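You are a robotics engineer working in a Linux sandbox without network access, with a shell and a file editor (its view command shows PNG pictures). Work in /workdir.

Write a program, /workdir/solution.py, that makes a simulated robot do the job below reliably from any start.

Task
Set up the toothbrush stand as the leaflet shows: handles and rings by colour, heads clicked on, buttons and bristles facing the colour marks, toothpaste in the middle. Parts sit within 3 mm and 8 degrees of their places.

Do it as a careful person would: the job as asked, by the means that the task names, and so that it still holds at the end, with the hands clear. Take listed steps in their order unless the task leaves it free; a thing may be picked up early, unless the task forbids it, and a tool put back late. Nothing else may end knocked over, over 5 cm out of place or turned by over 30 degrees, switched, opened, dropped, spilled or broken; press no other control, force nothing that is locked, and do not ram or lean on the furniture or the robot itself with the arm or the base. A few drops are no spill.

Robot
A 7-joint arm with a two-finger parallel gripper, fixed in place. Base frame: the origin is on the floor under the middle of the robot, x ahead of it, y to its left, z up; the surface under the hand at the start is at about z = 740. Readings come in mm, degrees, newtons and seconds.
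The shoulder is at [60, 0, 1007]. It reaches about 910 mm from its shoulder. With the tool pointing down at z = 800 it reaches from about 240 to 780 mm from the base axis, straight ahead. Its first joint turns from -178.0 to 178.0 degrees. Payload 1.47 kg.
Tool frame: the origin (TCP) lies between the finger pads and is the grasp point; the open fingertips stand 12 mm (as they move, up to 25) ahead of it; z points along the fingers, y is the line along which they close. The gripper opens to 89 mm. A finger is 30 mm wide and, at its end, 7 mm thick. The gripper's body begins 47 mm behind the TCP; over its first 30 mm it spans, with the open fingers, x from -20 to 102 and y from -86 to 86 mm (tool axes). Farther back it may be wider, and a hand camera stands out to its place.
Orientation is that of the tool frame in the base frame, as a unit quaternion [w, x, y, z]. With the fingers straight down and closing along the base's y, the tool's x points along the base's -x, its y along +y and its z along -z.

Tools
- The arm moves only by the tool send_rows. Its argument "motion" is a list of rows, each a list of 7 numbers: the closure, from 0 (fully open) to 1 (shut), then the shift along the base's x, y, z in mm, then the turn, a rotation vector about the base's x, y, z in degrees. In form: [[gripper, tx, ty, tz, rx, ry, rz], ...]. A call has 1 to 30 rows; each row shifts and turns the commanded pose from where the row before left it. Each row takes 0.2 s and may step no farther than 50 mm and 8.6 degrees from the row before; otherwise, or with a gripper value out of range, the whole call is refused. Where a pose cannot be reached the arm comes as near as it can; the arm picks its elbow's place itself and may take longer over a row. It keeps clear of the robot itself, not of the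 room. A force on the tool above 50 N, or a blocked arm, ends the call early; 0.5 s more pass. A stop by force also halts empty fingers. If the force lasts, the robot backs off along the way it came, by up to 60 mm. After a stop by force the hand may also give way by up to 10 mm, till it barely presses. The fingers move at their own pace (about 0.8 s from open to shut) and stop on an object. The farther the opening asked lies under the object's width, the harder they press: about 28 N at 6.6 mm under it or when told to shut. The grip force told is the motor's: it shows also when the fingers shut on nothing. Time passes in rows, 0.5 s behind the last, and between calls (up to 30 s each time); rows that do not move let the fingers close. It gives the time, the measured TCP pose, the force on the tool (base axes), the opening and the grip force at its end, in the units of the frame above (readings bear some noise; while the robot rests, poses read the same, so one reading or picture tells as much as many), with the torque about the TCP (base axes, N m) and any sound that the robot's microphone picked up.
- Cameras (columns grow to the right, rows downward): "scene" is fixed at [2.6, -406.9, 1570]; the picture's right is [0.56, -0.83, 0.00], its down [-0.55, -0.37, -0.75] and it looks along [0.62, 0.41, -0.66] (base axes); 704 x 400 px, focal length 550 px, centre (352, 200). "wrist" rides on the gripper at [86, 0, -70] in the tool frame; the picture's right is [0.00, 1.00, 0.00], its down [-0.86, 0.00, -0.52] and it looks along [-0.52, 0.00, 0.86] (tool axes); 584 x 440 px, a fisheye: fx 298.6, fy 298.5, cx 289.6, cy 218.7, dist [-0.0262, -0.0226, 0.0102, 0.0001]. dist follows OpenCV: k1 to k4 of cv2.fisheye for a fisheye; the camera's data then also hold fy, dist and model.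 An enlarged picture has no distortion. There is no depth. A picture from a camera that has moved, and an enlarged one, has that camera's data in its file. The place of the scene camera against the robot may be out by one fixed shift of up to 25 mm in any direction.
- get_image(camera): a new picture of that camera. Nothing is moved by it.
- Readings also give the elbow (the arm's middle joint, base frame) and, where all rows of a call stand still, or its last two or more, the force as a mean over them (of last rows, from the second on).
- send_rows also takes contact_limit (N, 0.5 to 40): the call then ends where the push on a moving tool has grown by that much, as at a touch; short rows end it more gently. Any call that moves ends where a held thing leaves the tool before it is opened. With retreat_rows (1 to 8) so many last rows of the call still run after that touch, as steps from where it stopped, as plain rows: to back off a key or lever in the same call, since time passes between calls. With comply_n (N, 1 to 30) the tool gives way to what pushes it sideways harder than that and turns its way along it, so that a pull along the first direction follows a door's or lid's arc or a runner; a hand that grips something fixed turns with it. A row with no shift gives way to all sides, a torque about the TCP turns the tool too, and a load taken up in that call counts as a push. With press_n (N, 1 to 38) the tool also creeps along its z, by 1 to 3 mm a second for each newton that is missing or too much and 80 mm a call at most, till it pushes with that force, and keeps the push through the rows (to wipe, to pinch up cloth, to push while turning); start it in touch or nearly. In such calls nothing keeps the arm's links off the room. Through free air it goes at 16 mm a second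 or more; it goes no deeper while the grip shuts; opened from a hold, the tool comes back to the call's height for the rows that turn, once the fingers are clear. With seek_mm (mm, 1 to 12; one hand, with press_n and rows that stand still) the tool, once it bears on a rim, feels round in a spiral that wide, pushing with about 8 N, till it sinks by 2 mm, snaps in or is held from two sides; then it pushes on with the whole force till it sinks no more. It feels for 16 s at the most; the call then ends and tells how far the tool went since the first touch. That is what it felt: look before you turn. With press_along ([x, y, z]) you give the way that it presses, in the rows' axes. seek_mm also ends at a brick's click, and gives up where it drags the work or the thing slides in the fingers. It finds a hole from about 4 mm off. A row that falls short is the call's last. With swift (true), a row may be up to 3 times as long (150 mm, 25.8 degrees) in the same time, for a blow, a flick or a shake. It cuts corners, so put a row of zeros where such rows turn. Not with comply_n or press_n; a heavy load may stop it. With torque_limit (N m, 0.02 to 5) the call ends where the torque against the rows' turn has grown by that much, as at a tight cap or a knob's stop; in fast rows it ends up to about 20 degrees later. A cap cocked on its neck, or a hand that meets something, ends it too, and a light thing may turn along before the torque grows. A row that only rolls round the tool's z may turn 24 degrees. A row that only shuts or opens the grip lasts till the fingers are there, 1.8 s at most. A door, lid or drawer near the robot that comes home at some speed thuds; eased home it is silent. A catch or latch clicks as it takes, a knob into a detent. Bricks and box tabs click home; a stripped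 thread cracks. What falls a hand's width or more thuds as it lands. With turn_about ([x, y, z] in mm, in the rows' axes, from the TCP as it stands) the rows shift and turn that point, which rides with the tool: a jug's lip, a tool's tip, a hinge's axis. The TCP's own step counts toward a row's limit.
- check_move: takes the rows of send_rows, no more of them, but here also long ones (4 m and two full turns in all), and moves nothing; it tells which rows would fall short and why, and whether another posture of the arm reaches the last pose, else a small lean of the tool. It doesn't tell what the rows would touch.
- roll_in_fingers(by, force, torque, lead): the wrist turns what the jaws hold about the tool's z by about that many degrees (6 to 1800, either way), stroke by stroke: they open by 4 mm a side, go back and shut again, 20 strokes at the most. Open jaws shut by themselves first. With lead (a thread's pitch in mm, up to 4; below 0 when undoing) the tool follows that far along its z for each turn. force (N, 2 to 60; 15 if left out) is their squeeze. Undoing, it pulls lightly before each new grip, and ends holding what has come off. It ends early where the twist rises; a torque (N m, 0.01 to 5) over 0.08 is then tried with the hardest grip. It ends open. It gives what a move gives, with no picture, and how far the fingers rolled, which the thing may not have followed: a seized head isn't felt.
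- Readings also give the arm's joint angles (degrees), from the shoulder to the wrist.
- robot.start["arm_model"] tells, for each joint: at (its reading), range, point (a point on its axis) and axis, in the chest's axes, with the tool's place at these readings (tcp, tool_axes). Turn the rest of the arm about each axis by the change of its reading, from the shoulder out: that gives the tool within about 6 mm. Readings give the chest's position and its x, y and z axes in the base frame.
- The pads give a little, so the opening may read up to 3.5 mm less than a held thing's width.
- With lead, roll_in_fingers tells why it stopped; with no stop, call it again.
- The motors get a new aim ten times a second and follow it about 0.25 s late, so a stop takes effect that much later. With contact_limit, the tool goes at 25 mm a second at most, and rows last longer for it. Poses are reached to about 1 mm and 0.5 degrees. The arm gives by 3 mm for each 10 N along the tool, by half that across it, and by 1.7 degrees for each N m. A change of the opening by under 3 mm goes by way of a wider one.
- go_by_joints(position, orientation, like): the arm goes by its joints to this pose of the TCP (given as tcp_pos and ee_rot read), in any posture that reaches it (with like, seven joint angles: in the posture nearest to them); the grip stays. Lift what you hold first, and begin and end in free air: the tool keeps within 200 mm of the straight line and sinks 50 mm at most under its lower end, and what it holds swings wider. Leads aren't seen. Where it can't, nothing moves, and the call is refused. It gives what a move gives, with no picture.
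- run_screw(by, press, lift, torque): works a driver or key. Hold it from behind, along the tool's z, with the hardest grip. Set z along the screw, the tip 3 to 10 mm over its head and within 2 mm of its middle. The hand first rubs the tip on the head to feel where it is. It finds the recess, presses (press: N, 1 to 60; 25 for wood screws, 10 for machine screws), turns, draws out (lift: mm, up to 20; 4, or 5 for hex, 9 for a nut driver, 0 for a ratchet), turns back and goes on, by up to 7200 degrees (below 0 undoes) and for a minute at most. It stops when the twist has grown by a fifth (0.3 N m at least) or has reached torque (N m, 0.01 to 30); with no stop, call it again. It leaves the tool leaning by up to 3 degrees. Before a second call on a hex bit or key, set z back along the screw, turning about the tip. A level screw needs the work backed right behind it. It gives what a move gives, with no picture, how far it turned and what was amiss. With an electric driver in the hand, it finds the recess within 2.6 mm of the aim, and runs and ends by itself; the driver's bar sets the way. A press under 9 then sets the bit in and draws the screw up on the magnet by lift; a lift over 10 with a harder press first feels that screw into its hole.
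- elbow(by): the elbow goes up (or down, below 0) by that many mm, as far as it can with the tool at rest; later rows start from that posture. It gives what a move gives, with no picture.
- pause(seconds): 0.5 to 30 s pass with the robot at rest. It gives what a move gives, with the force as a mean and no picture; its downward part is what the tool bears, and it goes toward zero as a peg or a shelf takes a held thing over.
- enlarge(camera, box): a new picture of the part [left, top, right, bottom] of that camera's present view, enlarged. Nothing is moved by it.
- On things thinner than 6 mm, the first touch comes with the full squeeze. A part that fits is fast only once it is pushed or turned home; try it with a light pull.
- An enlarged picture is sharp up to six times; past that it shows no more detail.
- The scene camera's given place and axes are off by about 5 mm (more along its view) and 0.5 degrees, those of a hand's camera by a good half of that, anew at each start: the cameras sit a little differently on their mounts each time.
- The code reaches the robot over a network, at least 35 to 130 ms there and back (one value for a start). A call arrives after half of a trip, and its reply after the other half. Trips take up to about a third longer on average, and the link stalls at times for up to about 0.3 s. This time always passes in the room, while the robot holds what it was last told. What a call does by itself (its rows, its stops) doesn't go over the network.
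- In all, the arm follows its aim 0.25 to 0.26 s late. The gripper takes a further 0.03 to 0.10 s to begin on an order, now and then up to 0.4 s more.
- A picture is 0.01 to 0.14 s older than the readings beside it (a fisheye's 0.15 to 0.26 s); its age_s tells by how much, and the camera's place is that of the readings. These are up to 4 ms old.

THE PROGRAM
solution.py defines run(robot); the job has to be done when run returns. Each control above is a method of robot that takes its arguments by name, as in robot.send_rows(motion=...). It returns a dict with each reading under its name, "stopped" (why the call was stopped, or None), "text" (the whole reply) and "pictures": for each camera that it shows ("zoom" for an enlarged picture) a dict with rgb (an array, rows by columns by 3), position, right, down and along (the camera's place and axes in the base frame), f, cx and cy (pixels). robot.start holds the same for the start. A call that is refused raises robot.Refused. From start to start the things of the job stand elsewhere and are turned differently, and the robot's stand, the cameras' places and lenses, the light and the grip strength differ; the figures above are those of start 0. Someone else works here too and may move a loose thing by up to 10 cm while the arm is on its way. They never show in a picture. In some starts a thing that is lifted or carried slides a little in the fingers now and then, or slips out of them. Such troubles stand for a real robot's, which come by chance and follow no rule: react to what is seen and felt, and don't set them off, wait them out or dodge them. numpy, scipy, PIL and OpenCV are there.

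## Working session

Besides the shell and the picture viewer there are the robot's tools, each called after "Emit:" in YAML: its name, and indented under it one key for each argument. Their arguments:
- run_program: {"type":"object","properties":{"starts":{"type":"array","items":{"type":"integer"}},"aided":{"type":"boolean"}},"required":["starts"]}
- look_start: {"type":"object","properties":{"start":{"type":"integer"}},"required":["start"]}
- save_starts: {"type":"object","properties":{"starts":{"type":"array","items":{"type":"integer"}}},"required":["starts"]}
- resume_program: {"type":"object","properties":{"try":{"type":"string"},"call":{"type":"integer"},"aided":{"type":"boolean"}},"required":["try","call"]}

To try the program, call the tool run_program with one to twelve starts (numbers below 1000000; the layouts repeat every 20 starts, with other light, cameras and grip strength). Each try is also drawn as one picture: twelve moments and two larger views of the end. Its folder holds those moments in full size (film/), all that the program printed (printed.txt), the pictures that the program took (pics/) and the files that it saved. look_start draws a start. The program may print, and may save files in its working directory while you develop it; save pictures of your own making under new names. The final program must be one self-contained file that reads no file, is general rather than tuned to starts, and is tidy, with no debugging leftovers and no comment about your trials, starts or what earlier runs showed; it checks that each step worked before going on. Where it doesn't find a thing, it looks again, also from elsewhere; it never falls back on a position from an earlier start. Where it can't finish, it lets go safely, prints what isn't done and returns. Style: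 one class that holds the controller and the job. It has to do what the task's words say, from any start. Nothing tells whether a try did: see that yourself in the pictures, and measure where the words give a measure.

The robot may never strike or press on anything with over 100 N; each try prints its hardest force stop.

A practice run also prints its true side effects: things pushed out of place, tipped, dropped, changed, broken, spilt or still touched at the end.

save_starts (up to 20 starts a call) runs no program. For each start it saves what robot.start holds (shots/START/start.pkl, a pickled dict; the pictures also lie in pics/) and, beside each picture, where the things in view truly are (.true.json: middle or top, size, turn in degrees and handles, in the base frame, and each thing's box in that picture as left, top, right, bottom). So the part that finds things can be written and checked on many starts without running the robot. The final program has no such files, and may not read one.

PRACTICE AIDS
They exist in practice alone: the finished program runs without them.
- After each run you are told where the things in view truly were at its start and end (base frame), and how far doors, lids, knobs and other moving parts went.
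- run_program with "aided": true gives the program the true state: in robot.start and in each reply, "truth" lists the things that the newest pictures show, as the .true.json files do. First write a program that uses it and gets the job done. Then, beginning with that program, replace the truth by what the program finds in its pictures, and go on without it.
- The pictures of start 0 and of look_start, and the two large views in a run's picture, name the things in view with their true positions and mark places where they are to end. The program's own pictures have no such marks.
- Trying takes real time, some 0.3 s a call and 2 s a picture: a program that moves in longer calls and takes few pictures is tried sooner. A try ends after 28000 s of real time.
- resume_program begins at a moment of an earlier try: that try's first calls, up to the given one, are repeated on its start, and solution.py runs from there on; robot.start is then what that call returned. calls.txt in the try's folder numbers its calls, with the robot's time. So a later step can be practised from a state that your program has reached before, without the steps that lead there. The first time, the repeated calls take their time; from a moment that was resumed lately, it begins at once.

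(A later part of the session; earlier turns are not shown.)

View /workdir/view/a.png

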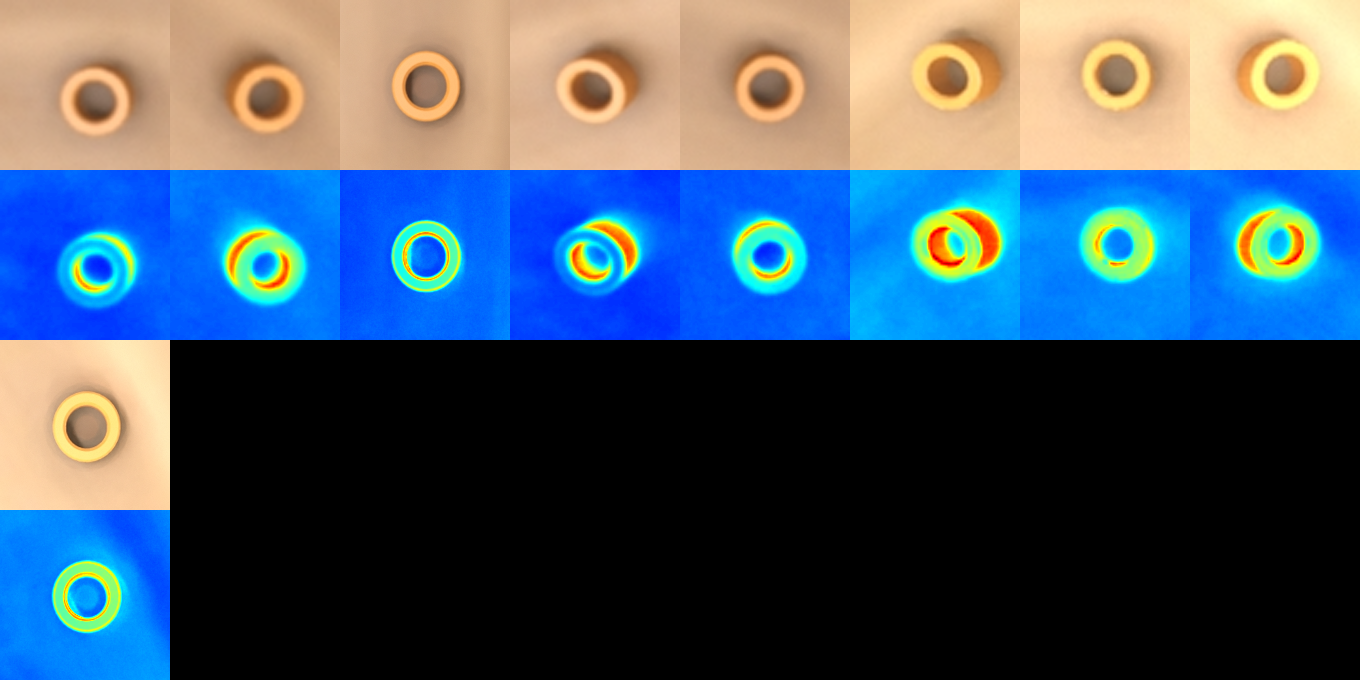

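```bash
cd /workdir; wc -l src/*.py dev/*.py; cat src/a_shapes.py
```

```text
   361 src/a_shapes.py
   348 src/b_vision.py
   100 src/c_plans.py
   676 src/d_job.py
    43 dev/ba0.py
    35 dev/cases.py
    21 dev/col.py
    18 dev/common.py
     5 dev/ed.py
    20 dev/ev.py
    10 dev/h.py
    91 dev/lib0.py
    89 dev/mock.py
    12 dev/mont.py
    31 dev/rect.py
    21 dev/t1.py
    14 dev/t2.py
     8 dev/t3.py
    13 dev/t4.py
    57 dev/wrap.py
  1973 total
"""Sets up the toothbrush stand: handles, rings, heads, then the toothpaste.

Every thing is a known shape whose pose is found with the wrist camera: first by
a search over colours, then by fitting its outline to enlarged pictures. Grasps
and paths are chosen with a model of the arm and the hand. Lengths are in mm,
angles in degrees, and poses are 4 x 4 matrices in the base frame.
"""
from functools import lru_cache
from types import SimpleNamespace

import cv2
import numpy as np
from scipy.optimize import linear_sum_assignment
from scipy.spatial import ConvexHull
from scipy.spatial.transform import Rotation

# --------------------------------------------------------------------------- poses

UP = np.array([0.0, 0.0, 1.0])


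def pose(position=(0, 0, 0), rotation=np.eye(3)):
    """One pose, or a stack of them."""
    position, rotation = np.asarray(position, float), np.asarray(rotation, float)
    result = np.zeros(np.broadcast_shapes(position.shape[:-1], rotation.shape[:-2]) + (4, 4))
    result[..., :3, :3], result[..., :3, 3], result[..., 3, 3] = rotation, position, 1
    return result


def turn(vector):
    """The rotation matrix of a rotation vector, or of each in a list."""
    return Rotation.from_rotvec(np.asarray(vector, float), degrees=True).as_matrix()


def spin(angle):
    return turn(np.multiply.outer(angle, UP))


def turn_between(first, second):
    """The rotation vector that takes the first pose's axes to the second's."""
    change = second[..., :3, :3] @ np.swapaxes(first[..., :3, :3], -1, -2)
    return Rotation.from_matrix(change).as_rotvec(degrees=True)


def shifted(start, by):
    return pose(start[..., :3, 3] + by, start[..., :3, :3])


def between(first, second, fractions):
    """Poses on the straight line from the first to the second."""
    fractions = np.asarray(fractions, float)[:, None]
    return pose(first[:3, 3] + fractions * (second[:3, 3] - first[:3, 3]),
                turn(fractions * turn_between(first, second)) @ first[:3, :3])


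def carried(frame, points):
    """Points given in a frame, or in each of a stack of frames, in base coordinates."""
    return points @ np.swapaxes(frame[..., :3, :3], -1, -2) + frame[..., None, :3, 3]


def length(vectors):
    return np.sqrt(np.sum(np.square(vectors), axis=-1))


def unit(vectors):
    return vectors / (length(vectors)[..., None] + 1e-12)


def bearing(vectors):
    return np.degrees(np.arctan2(vectors[..., 1], vectors[..., 0]))


def wrapped(angle):
    return (angle + 180) % 360 - 180


def tilt_of(frame):
    return np.degrees(np.arccos(np.clip(frame[..., 2, 2], -1, 1)))


def leaning(azimuth, lean):
    """Tool axes with the fingers leaning from straight down toward an azimuth, camera on top."""
    return spin(azimuth) @ turn(np.multiply.outer(lean, [0, -1, 0])) @ np.diag([1.0, -1.0, -1.0])


# --------------------------------------------------------------------------- the kit
# A thing's origin is the middle of its foot, z is up, and its front (marks, button,
# bristles) is toward -y. It is drawn from convex pieces, and kept clear of as solids.

COLOURS = ("red", "teal", "purple", "orange")
SOCKETS = (-127.4, -65.7, 65.7, 127.4)
PEGS = (-69.0, -23.0, 23.0, 69.0)
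STAND_TOP, SOCKET_FLOOR, SOCKET_RIM, RACK_TOP = 22.0, 22.0, 52.0, 10.0
SHOULDER, NECK_TOP, SHAFT_TOP = 140.0, 149.4, 167.4
MARK_Y, BUTTON_Z, BRUSH_Z = -32.5, 91.8, 64.7
LEAFLET_LEAN = 26.8


def circle(radius, z, corners=32, angles=None):
    angles = np.radians(np.arange(corners) * 360 / corners if angles is None else angles)
    return np.c_[radius * np.cos(angles), radius * np.sin(angles), np.full(len(angles), z)]


def turned(*profile, corners=32):
    """The corners of a turned piece, from (z, radius) pairs."""
    return np.concatenate([circle(radius, z, corners) for z, radius in profile])


def block(xs, ys, zs):
    return np.array([(x, y, z) for x in xs for y in ys for z in zs], float)


def facing_front(points, x, z):
    """Lays a turned piece down so that it points to the front, with its axis at x and z."""
    return np.c_[points[:, 0] + x, -points[:, 2], points[:, 1] + z]


def piece(colour, corners, weight=1.0, sharp=True):
    """The weight is its say in the search; only sharp outlines are fitted."""
    return SimpleNamespace(colour=colour, corners=corners, weight=weight, sharp=sharp)


def column(colour, *profile, **options):
    return [piece(colour, turned(low, high), **options) for low, high in zip(profile, profile[1:])]


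def handle_shape(colour):
    button = facing_front(turned((13.0, 5.5), (14.1, 4.8), (14.8, 2.9), (15.1, 0.5), corners=24), 0, 0)
    pieces = [piece("pale", turned((0, 12), (1.5, 13.5), (35, 13.5)), 0.3, False)]
    pieces += column(colour, (35, 13.5), (50, 13.5), (65, 13.5), (80, 13.5), (100, 13.5), (125, 12.5))
    pieces += [piece("white", button * [1, 1, 1.55] + [0, 0, BUTTON_Z], 2),
               piece("white", turned((125, 12.45), (139, 10.8), (SHOULDER, 9.8))),
               piece("white", turned((SHOULDER, 5.5), (148.4, 5.5), (NECK_TOP, 4.5))),
               piece("steel", turned((NECK_TOP, 2), (166, 2), (SHAFT_TOP, 1.1)), 0, False)]
    return pieces, [(0, 0, 13.5, 0, 125), (0, 0, 12, 125, SHOULDER), (0, 0, 5.5, SHOULDER, NECK_TOP),
                    (0, 0, 2.5, NECK_TOP, SHAFT_TOP)], []


def ring_shape(colour):
    section = ((0, 7.2), (0, 9.4), (0.6, 10), (8.4, 10), (9, 9.4), (9, 7.2), (8.3, 6.5), (0.7, 6.5))
    pieces = [piece(colour, np.concatenate([circle(r, z, angles=start + np.array([0, 7.5, 15]))
                                            for z, r in section]))
              for start in range(0, 360, 15)]
    return pieces, [(0, 0, 10, 0, 9)], []


def head_shape(_):
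    pieces = [piece("white", turned((0, 6.7), (0.5, 7.2), (10, 7.2)))]
    pieces += column("white", (10, 7.2), (25, 5.4), (40, 3.6), (58, 3.15))
    pieces += [piece("white", facing_front(turned((-3.5, 5.9), (-2.4, 7.0), (3.4, 7.0)), 0, BRUSH_Z)),
               piece("tufts", facing_front(turned((3.4, 4.4), (10.8, 4.4)), 0, BRUSH_Z), 0, False)]
    tuft = turned((3.4, 1.1), (10.8, 1.1), corners=6)
    for number, (x, z, _) in enumerate(circle(5.3, 0, 12)):
        colour, weight = ("bristle", 3) if number % 2 else ("tufts", 0)
        pieces.append(piece(colour, facing_front(tuft, x, BRUSH_Z + z), weight, weight > 0))
    return pieces, [(0, 0, 7.2, 0, 22), (0, 0, 5.5, 22, 40), (0, 0, 3.6, 40, 58), (0, -3.5, 9, 57.5, 72)], []


def paste_shape(_):
    pieces = [piece("pale", turned((0, 16.5), (1.5, 18), (31, 18)), 0.3, False)]
    pieces += column("green", (31, 18.05), (46, 18.05), weight=2)
    pieces += column("white", (46, 18), (68, 18), (90, 18), (112, 18))
    pieces += [piece("green", turned((112, 17.5), (128, 17.5), (138, 14.6), (140, 13), (142, 6)), 2)]
    return pieces, [(0, 0, 18, 0, 142)], []


def stand_shape(mark_colours):
    base = ((-160, 160), (-45, 45), (0, STAND_TOP))
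    sockets = [(x, 0, 18.5, STAND_TOP, SOCKET_RIM) for x in SOCKETS] + [(0, 0, 23, STAND_TOP, 46)]
    pieces = [piece("dark", block((x, x + 40), *base[1:]), 1, False) for x in range(-160, 160, 40)]
    pieces += [piece("dark", turned((low, r), (high, r)) + [x, y, 0], 0.3, False) for x, y, r, low, high in sockets]
    pieces += [piece(colour, block((x - 14, x + 14), (MARK_Y - 6.5, MARK_Y + 6.5), (STAND_TOP + 0.4, STAND_TOP + 0.6)), 12)
               for x, colour in zip(SOCKETS, mark_colours)]
    return pieces, sockets, [(np.eye(3), base)]


def rack_shape(_):
    base = ((-90, 90), (-25, 25), (0, RACK_TOP))
    pieces = [piece("blue", block((x, x + 30), *base[1:])) for x in range(-90, 90, 30)]
    return pieces, [(x, 0, 2, RACK_TOP, 22) for x in PEGS], [(np.eye(3), base)]


def leaflet_shape(_):
    """The strip of bare table in front of it belongs to its look."""
    lean = turn([-LEAFLET_LEAN, 0, 0])
    pieces = [piece("paper", block((x, x + 70), (0, 3), (z, z + 59.4)) @ lean.T, 1, False)
              for x in range(-210, 210, 70) for z in np.arange(5) * 59.4]
    pieces += [piece("wood", block((x, x + 70), (-12, -2), (0, 0.1)), 15, False) for x in range(-210, 210, 70)]
    return pieces, [], [(lean, ((-230, 230), (-6, 60), (0, 300))), (np.eye(3), ((-230, 230), (-6, 193), (0, 5)))]


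SHAPES = dict(handle=handle_shape, ring=ring_shape, head=head_shape, paste=paste_shape,
              stand=stand_shape, rack=rack_shape, leaflet=leaflet_shape)
# The diameter where a part is gripped and on which it lies, and its height.
WIDTH = dict(handle=27.0, ring=20.0, head=14.4, paste=36.0)
HEIGHT = dict(handle=SHAFT_TOP, ring=9.0, head=72.0, paste=142.0)


def surface_probes(pieces, count=260):
    """Points spread over the outside of the pieces, with their normals and colours."""
    random = np.random.default_rng(0)
    hulls = [ConvexHull(part.corners) for part in pieces]
    total = sum(hull.area * part.weight for part, hull in zip(pieces, hulls))
    points, normals, colours = [], [], []
    for part, hull in zip(pieces, hulls):
        faces = part.corners[hull.simplices]
        areas = length(np.cross(faces[:, 1] - faces[:, 0], faces[:, 2] - faces[:, 0]))
        draws = int(8 * count * hull.area * part.weight / total)
        chosen = random.choice(len(faces), draws, p=areas / areas.sum())
        spots = np.einsum("nk,nkd->nd", random.dirichlet(np.ones(3), draws), faces[chosen])
        outward = hull.equations[chosen, :3]
        bare = np.ones(draws, bool)
        for other in hulls:
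            bare &= ((spots + 0.1 * outward) @ other.equations[:, :3].T + other.equations[:, 3]).max(axis=1) > 0
        points += list(spots[bare])
        normals += list(outward[bare])
        colours += [part.colour] * int(bare.sum())
    kept = random.permutation(len(points))[:count]
    return np.array(points)[kept], np.array(normals)[kept], np.array(colours)[kept]


@lru_cache(maxsize=None)
def shape_of(kind, colour=None):
    """Cylinders are (x, y, radius, low, high); boxes are (axes, ranges along them)."""
    pieces, cylinders, boxes = SHAPES[kind](colour)
    points, normals, colours = surface_probes(pieces)
    corners = np.concatenate([part.corners for part in pieces])
    middle = (corners.min(axis=0) + corners.max(axis=0)) / 2
    skin = [circle(radius, z, 6) + [x, y, 0] for x, y, radius, low, high in cylinders
            for z in np.linspace(low, high, int((high - low) / 14) + 2)]
    return SimpleNamespace(pieces=pieces, cylinders=cylinders, boxes=boxes, corners=corners, middle=middle,
                           reach=length(corners - middle).max() + 60 * (kind == "leaflet"),
                           skin=np.concatenate(skin or [corners]), points=points, normals=normals, colours=colours)


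def new_thing(kind, colour=None):
    """A thing sits at a seat in its host's frame, or on the table. A lost thing's pose is only a guess."""
    name = f"{colour} {kind}" if colour in COLOURS else kind
    return SimpleNamespace(kind=kind, colour=colour, name=name, shape=shape_of(kind, colour),
                           pose=None, host=None, seat=None, lost=True, faced=False)


def rests_on(thing, base):
    return thing.host is not None and (thing.host is base or rests_on(thing.host, base))


def middle_of(thing):
    return carried(thing.pose, thing.shape.middle[None])[0]


def distance_to(thing, points):
    """Distances from points to a thing's cylinders, and to its boxes."""
    local = (points - thing.pose[:3, 3]) @ thing.pose[:3, :3]
    round_parts, flat_parts = np.full((2,) + points.shape[:-1], np.inf)
    for x, y, radius, low, high in thing.shape.cylinders:
        across = np.hypot(local[..., 0] - x, local[..., 1] - y) - radius
        along = np.maximum(low - local[..., 2], local[..., 2] - high)
        gap = np.hypot(np.maximum(across, 0), np.maximum(along, 0)) + np.minimum(np.maximum(across, along), 0)
        round_parts = np.minimum(round_parts, gap)
    for axes, ranges in thing.shape.boxes:
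        low, high = np.transpose(ranges)
        outside = np.maximum(low - local @ axes, local @ axes - high)
        flat_parts = np.minimum(flat_parts, length(np.maximum(outside, 0)) + np.minimum(outside.max(axis=-1), 0))
    return round_parts, flat_parts


# --------------------------------------------------------------------------- the hand and the arm

FULL_OPENING = 89.0
FINGER_HALF_WIDTH = 15.0
CAMERA_PLACE = np.array([86.0, 0.0, -70.0])
CAMERA_AXES = np.array([[0, 1, 0], [-0.856, 0, -0.517], [-0.517, 0, 0.856]])


def finger_joints(opening):
    """The linkage of one finger as (y, z) in the tool frame: tip, inner joint, outer joint, knuckle."""
    swing = np.arcsin((opening / 2 - 9) / 55)
    outer = np.array([opening / 2 + 26, 55 * np.cos(swing) - 91])
    knuckle = np.array([35 + 51 * np.sin(swing + 0.43), 51 * np.cos(swing + 0.43) - 91])
    return outer + [-26, 61], outer + [-15, 15], outer, knuckle


def hand_pieces(opening):
    """The hand as the wrist camera sees it."""
    tip, inner, outer, knuckle = finger_joints(opening)
    finger = [block((-16, 16), tip[0] + np.array([0.5, 7.5]), tip[1] + np.array([-40, 0])),
              block((-9, 9), tip[0] + np.array([7.5, 14.5]), tip[1] + np.array([-45, -8]))]
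    for first, second, half_width in ((inner, outer, 9), (outer, knuckle, 7), (inner, (20, -76), 14)):
        finger.append(np.concatenate([circle(7.5, x, 8)[:, [2, 0, 1]] + [0, *joint]
                                      for x in (-half_width, half_width) for joint in (first, second)]))
    body = [block((-21, 25), (y, y + 26), (-60, -46)) for y in range(-52, 52, 26)]
    return [corners * [1, side, 1] for corners in finger for side in (1, -1)] + body


def hand_balls(opening):
    """The hand as rows of (x, y, z, radius), and how many of them, at the front, are finger plates."""
    tip, inner, outer, knuckle = finger_joints(opening)
    plate = [(x, tip[0] + y, tip[1] - z, 0) for x in (-15, -5, 5, 15) for y in (0, 7.5) for z in (0, 13, 26, 40)]
    links = [(x, tip[0] + 10.5, tip[1] - z, 4) for x in (-5, 5) for z in (12, 22, 32, 42)]
    for first, second, xs in ((inner, outer, (-2, 2)), (outer, knuckle, (0,)), (knuckle, (35, -91), (0,)),
                              (inner, (20, -76), (-7, 7))):
        links += [(x, y, z, 7.5) for x in xs for y, z in np.linspace(first, second, 5)]
    fingers = [(x, side * y, z, r) for x, y, z, r in plate + links for side in (1, -1)]
    body = [(x, y, -57, 10) for x in (-14, 0, 14) for y in np.linspace(-41, 41, 7)]
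    body += [(0, y * (51 - r), z, r) for z, r in ((-73, 28), (-90, 31), (-110, 34), (-135, 38)) for y in (-1, 0, 1)]
    body += [(0, 0, -165, 42), (0, -45, -166, 14), (0, 45, -166, 14)]
    body += [(-46, y, z, 13) for y in (-8, 8) for z in (-90, -101, -112)]
    body += [(91, 0, -83, 22)] + [(x, 0, z, 9) for x, z in np.linspace((42, -118), (74, -97), 4)]
    return np.array(fingers + body, float), 2 * len(plate)


def arm_chain(start):
    model, chest = start["arm_model"], pose(start["chest position"], np.transpose(start["chest axes"]))
    return SimpleNamespace(at=np.array(model["at"]), limits=np.array(model["range"]),
                           points=carried(chest, np.array(model["point"])),
                           axes=unit(np.array(model["axis"]) @ chest[:3, :3].T),
                           tool=chest @ pose(model["tcp"], np.transpose(model["tool_axes"])))


def forward(chain, joints):
    """For a stack of postures: the tool's poses, and a point on and the direction of each joint's axis."""
    moved, points, axes = np.broadcast_to(np.eye(4), (len(joints), 4, 4)), [], []
    for point, axis, angle in zip(chain.points, chain.axes, (joints - chain.at).T):
        points.append(moved[:, :3, :3] @ point + moved[:, :3, 3])
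        axes.append(moved[:, :3, :3] @ axis)
        rotation = turn(np.outer(angle, axis))
        moved = moved @ pose(point - rotation @ point, rotation)
    return moved @ chain.tool, np.stack(points, axis=1), np.stack(axes, axis=1)


def inverse(chain, targets):
    """Elbow-up postures for a stack of tool poses, and whether each is reached with room to spare."""
    heading = bearing(targets[:, :3, 3] - 247 * targets[:, :3, 2] - chain.points[0])
    joints = np.tile([0.0, 20, 0, 100, 0, 50, 0], (len(targets), 1))
    joints[:, 0] = heading
    joints[:, 6] = wrapped(heading - bearing(-targets[:, :3, 1]) + 90)
    low, high = chain.limits.T + [[8], [-8]]
    low[3] = 38
    for step in range(36):
        tools, points, axes = forward(chain, joints)
        error = np.c_[targets[:, :3, 3] - tools[:, :3, 3], 300 * np.radians(turn_between(tools, targets))]
        jacobian = np.concatenate([np.cross(axes, tools[:, None, :3, 3] - points), 300 * axes], axis=2)
        pull = np.zeros_like(joints)
        pull[:, 2] = -0.5 * np.radians(joints[:, 2]) * (step < 26)
        rest = error - np.einsum("njk,nj->nk", jacobian, pull)
        gram = np.swapaxes(jacobian, 1, 2) @ jacobian + 100 * np.eye(6)
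        change = np.degrees(pull + (jacobian @ np.linalg.solve(gram, rest[..., None]))[..., 0])
        joints = np.clip(joints + change / np.maximum(1, np.abs(change).max(axis=1, keepdims=True) / 20), low, high)
    return joints, length(error) < 1


def arm_balls(chain, joints):
    """The wrist and the forearm as balls: their middles for each posture, and their radii."""
    tools, points, axes = forward(chain, joints)
    wrist, elbow = points[:, 5], points[:, 3]
    middles = [tools[:, :3, 3] - back * tools[:, :3, 2] for back in (195, 235, 260)]
    middles += [wrist + side * axes[:, 5] for side in (-35, 35)]
    middles += [wrist - back * axes[:, 4] for back in (50, 110, 170, 230, 290)] + [elbow]
    return np.stack(middles, axis=1), np.array([46, 48, 48, 50, 50, 66, 60, 56, 56, 60, 85.0])
```

```bash
cd /workdir; cat src/b_vision.py
```

```text
# --------------------------------------------------------------------------- pictures

# Hue, half the hue's range, least and most saturation, least and most brightness. Hue and
# saturation are of log colour ratios about white; brightness is the log of that over the wood's.
TONES = dict(red=(-10, 27, 0.3, 9, -9, 9), orange=(-62, 26, 0.46, 9, -0.6, 9), wood=(-60, 32, 0.21, 0.6, -9, 9),
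             green=(-133, 32, 0.15, 9, -9, 9), teal=(-177, 29, 0.17, 9, -9, 9), blue=(135, 35, 0.06, 0.3, -0.5, 9),
             bristle=(130, 35, 0.28, 9, -9, 9), purple=(55, 42, 0.16, 9, -9, 9), white=(0, 999, -9, 0.19, -0.35, 9),
             paper=(0, 999, -9, 0.17, -9, 9), pale=(0, 999, -9, 0.3, -0.6, 9), dark=(0, 999, -9, 0.2, -9, -0.15))
WHITE_FROM_WOOD = np.array([-0.19, 0.25])


def log_colour(rgb):
    logs = np.log(np.asarray(rgb, np.float32) + 4)
    return np.stack([logs[..., 0] - logs[..., 1], logs[..., 2] - logs[..., 1], logs.max(axis=-1)], axis=-1)


def neutral_of(rgb):
    """White's colour ratios and the wood's brightness, from a picture that mostly shows the table."""
    height, width = rgb.shape[:2]
    pixels = rgb[height // 5:height * 3 // 5, width // 4:width * 3 // 4].reshape(-1, 3)
    logs = log_colour(pixels)
    warmth = logs[:, 0] - logs[:, 1]
    wood = np.abs(warmth - np.percentile(warmth, 70)) < 0.12
    unclipped = wood & (pixels[:, 0] <= max(250, np.percentile(pixels[wood, 0], 10)))
    return np.r_[np.median(logs[unclipped, :2], axis=0) + WHITE_FROM_WOOD, np.median(logs[wood, 2])]


def likeness(colour, tones):
    """From 0 to 1, how much each of the tones (log colours less the neutral) looks like a colour."""
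    if colour == "mark":
        return np.max([likeness(each, tones) for each in COLOURS], axis=0)
    hue, spread, least, most, darkest, brightest = TONES[colour]
    saturation = np.hypot(tones[..., 0], tones[..., 1])
    margins = ((spread - np.abs(wrapped(bearing(tones) - hue))) / 14,
               (saturation - least) / (0.04 + 0.12 * max(least, 0)), (most - saturation) / 0.07,
               (tones[..., 2] - darkest) / 0.25, (brightest - tones[..., 2]) / 0.25)
    return np.clip(0.5 + np.min(margins, axis=0), 0, 1)


def new_view(picture, neutral, tool, opening):
    """The exposure changes from picture to picture, so brightness is taken against the wood in each."""
    tones = (log_colour(picture["rgb"]) - neutral).astype(np.float32)
    wood = tones[::6, ::6, 2][likeness("wood", tones[::6, ::6]) > 0.5]
    if len(wood) > 600:
        tones[..., 2] -= np.median(wood)
    return SimpleNamespace(picture=picture, tool=tool, opening=opening, tones=tones, maps={}, origin=None, axes=None)


def aim_view(view, mount):
    """Places a view's camera, given the error of its mount (a shift and a turn in its own axes)."""
    picture = view.picture
    axes = Rotation.from_matrix([picture["right"], picture["down"], picture["along"]]).as_matrix()
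    view.origin, view.axes = picture["position"] + mount[:3] @ axes, turn(mount[3:]) @ axes


def printed(view):
    """From 0 to 1, how much fine dark detail there is round each pixel."""
    brightness = view.tones[..., 2]
    ink = cv2.morphologyEx(brightness, cv2.MORPH_BLACKHAT, np.ones((9, 9))) > 0.12
    return np.clip(cv2.blur(ink.astype(np.float32), (71, 71)) / 0.05, 0, 1)


def colour_map(view, colour):
    if colour not in view.maps:
        view.maps[colour] = likeness(colour, view.tones)
        if colour == "paper":
            view.maps[colour] *= printed(view)
        if colour == "white":
            view.maps[colour] *= 1 - colour_map(view, "blue")
    return view.maps[colour]


def bent(angle, dist):
    square = angle * angle
    return angle * (1 + square * (dist[0] + square * (dist[1] + square * (dist[2] + square * dist[3]))))


def project(view, points):
    """The pixels (column, row) at which points appear."""
    picture, local = view.picture, (points - view.origin) @ view.axes.T
    if "dist" in picture:
        off_axis = np.hypot(local[..., 0], local[..., 1]) + 1e-9
        scale = bent(np.minimum(np.arctan2(off_axis, local[..., 2]), 1.5), picture["dist"]) / off_axis
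    else:
        scale = 1 / np.maximum(local[..., 2], 1)
    focal = [picture["f"], picture.get("fy", picture["f"])]
    return local[..., :2] * scale[..., None] * focal + [picture["cx"] - 0.5, picture["cy"] - 0.5]


def rays(view, pixels):
    picture = view.picture
    flat = (pixels - [picture["cx"] - 0.5, picture["cy"] - 0.5]) / picture["f"]
    if "dist" in picture:
        angles = np.linspace(0, 1.4, 200)
        flat = unit(flat) * np.tan(np.interp(length(flat), bent(angles, picture["dist"]), angles))[:, None]
    return unit(np.c_[flat, np.ones(len(flat))] @ view.axes)


def draw(view, things, hand=True):
    """Paints the hand and the things, far to near.

    Returns a picture of piece numbers (-1 where there is none) and, for each number,
    the thing (None for the hand), its piece, and the outline as pixels and as points.
    """
    height, width = view.tones.shape[:2]
    items = [(None, piece("hand", corners), view.tool) for corners in hand_pieces(view.opening) if hand]
    items += [(thing, part, thing.pose) for thing in things for part in thing.shape.pieces]
    drawn = []
    for thing, part, frame in items:
        points = carried(frame, part.corners)
        if ((points - view.origin) @ view.axes[2]).min() < 8:
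            continue
        pixels = project(view, points)
        if (pixels.max(axis=0) < 0).any() or (pixels.min(axis=0) > (width, height)).any():
            continue
        hull = cv2.convexHull(pixels.astype(np.float32), returnPoints=False)[:, 0]
        underlay = thing is not None and thing.shape.boxes and part.corners[:, 2].max() <= STAND_TOP + 1
        depth = 1e5 - part.corners[:, 2].max() if underlay else length(points.mean(axis=0) - view.origin)
        drawn.append((depth, thing, part, pixels[hull], points[hull]))
    drawn = [entry[1:] for entry in sorted(drawn, key=lambda entry: -entry[0])]
    numbers = np.full((height, width), -1, np.int16)
    for number, (_, _, pixels, _) in enumerate(drawn):
        cv2.fillConvexPoly(numbers, np.round(pixels * 16).astype(np.int32), number, shift=4)
    return numbers, drawn


def open_ground(view, thing, drawing, anywhere=False):
    """Where in a view a thing could show: not behind the hand, nor where the drawing has other things."""
    numbers, drawn = drawing
    reach = np.inf if anywhere else length(middle_of(thing) - view.origin) + 10
    hides = [owner is not thing and length(points.mean(axis=0) - view.origin) < reach
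             and (anywhere or owner is None or owner.kind not in ("stand", "rack"))
             for owner, _, _, points in drawn]
    covered = np.array(hides + [False])[numbers] | (view.picture["rgb"].max(axis=-1) < 12)
    ground = cv2.dilate(covered.astype(np.uint8), np.ones((3, 3))) == 0
    ground[[0, -1]], ground[:, [0, -1]] = False, False
    return ground


def sampled(image, pixels):
    """An image's values at the nearest pixels, or at its border."""
    columns = np.clip(pixels[..., 0] + 0.5, 0, image.shape[1] - 1).astype(int)
    return image[np.clip(pixels[..., 1] + 0.5, 0, image.shape[0] - 1).astype(int), columns]


def wood_round(spots, radius, views):
    """How much of a level circle round each spot shows as bare wood in some view."""
    points = spots[:, None] + circle(radius, 0, 12)
    return np.max([sampled(np.pad(colour_map(view, "wood"), 1), project(view, points) + 1) for view in views],
                  axis=0).mean(axis=1)


def agreement(shape, poses, views, grounds):
    """For each pose: how well the views' colours agree with the shape (up to 1), and in how many views' worth.

    The shape's colours should show within its outline, and should not go on just outside it.
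    """
    all_points = carried(poses, shape.points)
    all_normals = shape.normals @ np.swapaxes(poses[:, :3, :3], 1, 2)
    total, seen = np.zeros((2, len(poses)))
    for view, ground in zip(views, grounds):
        framed = sampled(ground, project(view, all_points[:, ::10])).any(axis=1)
        points, normals = all_points[framed], all_normals[framed]
        distance = length(view.origin - points)
        facing = np.sum(normals * (view.origin - points), axis=-1) / distance
        inside, rim = np.where(facing > 0.25, facing, 0), np.abs(facing) <= 0.25
        pixels = project(view, points + normals * (rim * (1.5 + 2 * distance / view.picture["f"]))[..., None])
        like, wood, shown = np.zeros(facing.shape), sampled(colour_map(view, "wood"), pixels), sampled(ground, pixels)
        for colour in set(shape.colours):
            like[:, shape.colours == colour] = sampled(colour_map(view, colour), pixels[:, shape.colours == colour])
        inside = inside * shown / (inside.sum(axis=1, keepdims=True) + 5)
        spill = np.sum(like * rim * shown, axis=1, keepdims=True) / (np.sum(rim * shown, axis=1, keepdims=True) + 3)
        votes = like * (shape.colours != "wood") - (1 - like) * (0.4 + 0.6 * wood) - 0.8 * spill
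        total[framed] += np.sum(inside * votes, axis=1)
        seen[framed] += inside.sum(axis=1)
    return total / (seen + 0.2), seen


def climb(shape, poses, views, grounds, jitter, random, frame=np.eye(3)):
    """Improves candidate poses by ever smaller random changes; returns the best and its agreement.

    The jitter is along and about the frame's axes, and lastly about the thing's own axis.
    """
    for step in range(9):
        scores, seen = agreement(shape, poses, views, grounds)
        best = poses[np.argsort(-scores * np.sqrt(seen + 0.1))[:max(4, 40 >> step)]]
        parents = best[np.arange(200) % len(best)]
        noise = random.normal(size=(200, 7)) * jitter * 0.72 ** step * random.uniform(0.2, 1.2, (200, 1))
        rotations = turn(noise[:, 3:6] @ frame.T) @ parents[:, :3, :3] @ spin(noise[:, 6])
        middles = carried(parents, shape.middle[None])[:, 0] + noise[:, :3] @ frame.T
        poses = np.concatenate([best, pose(middles - rotations @ shape.middle, rotations)])
    return best[0], agreement(shape, best[:1], views, grounds)[0][0]


def face_front(thing, views, grounds):
    """Spins a handle or a head till its button or bristles lie where they show; returns how well they do."""
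    colour = "white" if thing.kind == "handle" else "bristle"
    start, scores = thing.pose, []
    angles = np.arange(0, 360, 10.0)
    for angle in angles:
        thing.pose, score = start @ pose(rotation=spin(angle)), 0.0
        for view, ground in zip(views, grounds):
            numbers, drawn = draw(view, [thing], hand=False)
            front = np.array([part.colour == colour and part.weight > 1 for _, part, _, _ in drawn] + [False])
            pixel_area = (length(middle_of(thing) - view.origin) / view.picture["f"]) ** 2
            score += np.sum(colour_map(view, colour)[front[numbers] & ground] - 0.3) * pixel_area
        scores.append(score)
    thing.pose = start @ pose(rotation=spin(angles[np.argmax(scores)]))
    return max(scores)


def seed_poses(shape, colour, attitudes, views, grounds, random):
    """Turns each attitude at random, and slides it till one of its points of a colour meets a pixel of it."""
    origins, directions = [], []
    for view, ground in zip(views, grounds):
        mask = ((colour_map(view, colour) > 0.6) & ground).astype(np.uint8)
        _, blobs, stats, _ = cv2.connectedComponentsWithStats(mask)
        area = stats[blobs[rows, columns], cv2.CC_STAT_AREA]
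        kept = (area >= 5) & (random.random(len(area)) < 30 / area ** 0.7)
        directions.append(rays(view, np.c_[columns, rows][kept]))
        origins.append(np.tile(view.origin, (kept.sum(), 1)))
    origins, directions = np.concatenate(origins), np.concatenate(directions)
    downward = np.flatnonzero(directions[:, 2] < -0.25)
    if not len(downward):
        return attitudes[:0]
    chosen = random.choice(downward, len(attitudes))
    poses = pose(rotation=spin(random.uniform(0, 360, len(attitudes)))) @ attitudes
    sights = directions[chosen]
    own = np.flatnonzero(shape.colours == colour)[None].repeat(len(poses), axis=0)
    facing = np.einsum("npd,nd->np", shape.normals[own], np.einsum("nij,ni->nj", poses[:, :3, :3], -sights))
    probes = own[np.arange(len(poses)), np.argmax(facing * random.random(facing.shape), axis=1)]
    spots = np.einsum("nij,nj->ni", poses[:, :3, :3], shape.points[probes]) + poses[:, :3, 3]
    hits = origins[chosen] + sights * ((spots[:, 2] - origins[chosen, 2]) / sights[:, 2])[:, None]
    return shifted(poses, hits - spots)


def outline(view, thing, others):
    """Points on the visible colour edges of a thing, their outward normals in the picture, and their colours."""
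    numbers, drawn = draw(view, others + [thing])
    height, width = numbers.shape
    colours = np.array([part.colour for _, part, _, _ in drawn] + ["none"])
    own = np.array([owner is thing for owner, *_ in drawn] + [False])
    step = max(2.5, view.picture["f"] / length(middle_of(thing) - view.origin))
    found = [(np.zeros((0, 3)), np.zeros((0, 2)), colours[:0])]
    for number, (owner, part, pixels, points) in enumerate(drawn):
        if owner is not thing or not part.sharp:
            continue
        sides = np.roll(pixels, -1, axis=0) - pixels
        ends = np.cumsum(length(sides))
        along = np.arange(step / 2, ends[-1], step)
        side = np.searchsorted(ends, along)
        share = 1 - ((ends[side] - along) / length(sides)[side])[:, None]
        spots = points[side] + share * (np.roll(points, -1, axis=0) - points)[side]
        normals = unit(sides[side]) @ [[0, -1], [1, 0]]
        near = np.round(project(view, spots)[:, None] + normals[:, None] * [[-2], [2], [3.5]]).astype(int)
        framed = ((near > 2) & (near < (width - 3, height - 3))).all(axis=(1, 2))
        shown = numbers[np.clip(near[..., 1], 0, height - 1), np.clip(near[..., 0], 0, width - 1)]
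        alike = colours[shown] == part.colour
        kept = framed & own[shown[:, 0]] & alike[:, 0] & ~alike[:, 1:].any(axis=1) & (shown[:, 1] < number)
        found.append((spots[kept], normals[kept], colours[np.full(kept.sum(), number)]))
    return [np.concatenate(column_) for column_ in zip(*found)]


def edge_strengths(view, pixels, normals, colours, reach):
    """Along each normal: the offsets at which the given colour seems to end, and how clearly it does."""
    offsets = np.arange(-reach - 3, reach + 4)
    lines = pixels[:, None] + normals[:, None] * offsets[:, None]
    tones = 0
    for across in (-1, 0, 1):
        spots = (lines + across * normals[:, None, ::-1] * [1, -1]).astype(np.float32)
        tones = tones + cv2.remap(view.tones, spots, None, cv2.INTER_LINEAR, borderMode=cv2.BORDER_REPLICATE) / 3
    like = np.zeros(tones.shape[:2])
    for colour in set(colours):
        like[colours == colour] = likeness("pale" if colour == "white" else colour, tones[colours == colour])
    rgb = np.exp(tones[..., 2:] + np.stack([tones[..., 0], 0 * like, tones[..., 1]], axis=-1)
                 - np.maximum(0, tones[..., :2].max(axis=-1, keepdims=True)))
    slope = length(rgb[:, 2:] - rgb[:, :-2])
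    before, here, after = slope[:, 1:-3], slope[:, 2:-2], slope[:, 3:-1]
    change = length((tones[:, 5:-1] - tones[:, 1:-5]) * [1.5, 1.5, 1])
    ending = np.where((colours == "white")[:, None], 1, 1 - 0.9 * like[:, 6:])
    strengths = ((here > before) & (here >= after)) * np.clip(change / 0.2 - 0.25, 0, 1) * like[:, :-6] * ending
    peaks = np.clip(0.5 * (before - after) / np.minimum(before - 2 * here + after, -1e-9), -0.5, 0.5)
    return offsets[3:-3] + peaks, strengths


def edge_terms(view, thing, others, frame, pivot, search):
    """A view's edge candidates in mm, and how each edge moves with the unknowns.

    These are the thing's pose, the camera's mount, and small errors in the shape's size and stoutness.
    """
    points, normals, colours = outline(view, thing, others)
    if len(points) < 8:
        return None
    pixels = project(view, points)
    slopes = np.stack([np.sum((project(view, points + 0.01 * axis) - pixels) * normals, axis=1) / 0.01
                       for axis in np.eye(3)], axis=1)
    scale = length(slopes)
    offsets, strengths = edge_strengths(view, pixels, normals, colours, int(np.clip(search * scale.mean(), 3, 45)))
    slopes /= scale[:, None]
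    local, local_slopes = (points - view.origin) @ view.axes.T, slopes @ view.axes.T
    jacobian = np.c_[slopes @ frame, np.radians(np.cross(points - pivot, slopes)) @ frame,
                     -local_slopes, np.radians(np.cross(local, local_slopes)),
                     np.sum(slopes * (points - middle_of(thing)), axis=1) / thing.shape.reach, np.ones(len(points))]
    return SimpleNamespace(offsets=offsets / scale[:, None], strengths=strengths, jacobian=jacobian,
                           noise=0.1 + 0.25 / scale.mean())


def fit(thing, views, others, freedom, frame=np.eye(3), pivot=None, search=4.0, mount=None):
    """Moves a thing till its outline lies on the edges in the views.

    The freedom tells how far it may be off along and about the frame's axes through the pivot.
    A given mount error is refined along with it. Returns the share of the outline that met an
    edge, and how uncertain the six coordinates remain.
    """
    start = thing.pose
    pivot = middle_of(thing) if pivot is None else pivot
    stiffness = 1 / np.square(np.r_[freedom, [1e-5] * 6 if mount is None else [4, 4, 4, 0.5, 0.5, 0.5], 0.25, 0.12])
    state = np.r_[np.zeros(6), np.zeros(6) if mount is None else mount, 0, 0]
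    share, normal = 0.0, np.diag(stiffness)
    for widths in ((0.6, 0.45, 0.3, 0.2), (0.25, 0.15, 0.1, 0), (0.1, 0, 0), (0, 0)):
        terms = [edge_terms(view, thing, others, frame, pivot + frame @ state[:3], search * (0.4 + 1.5 * widths[0]))
                 for view in views]
        terms = [term for term in terms if term]
        if not terms:
            break
        change = np.zeros(len(state))
        for width in np.repeat(widths, 2):
            normal, pull, met = np.diag(stiffness), -stiffness * (state + change), []
            for term in terms:
                misses = term.offsets - (term.jacobian @ change)[:, None]
                weights = term.strengths * np.exp(-0.5 * (misses / max(width * search, 2 * term.noise)) ** 2)
                met.append(weights.max(axis=1))
                weights /= (weights.sum(axis=1, keepdims=True) + 0.15) * term.noise ** 2 * 24
                normal += term.jacobian.T @ (term.jacobian * weights.sum(axis=1)[:, None])
                pull += term.jacobian.T @ (weights * misses).sum(axis=1)
            change += np.linalg.solve(normal, pull)
            share = np.concatenate(met).mean()
        state[:12] += change[:12]
        rotation = turn(frame @ state[3:6])
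        thing.pose = pose(pivot + frame @ state[:3] - rotation @ pivot, rotation) @ start
        if mount is not None:
            mount[:] = state[6:12]
            for view in views:
                aim_view(view, mount)
    return share, np.sqrt(np.diag(np.linalg.inv(normal)))[:6]
```

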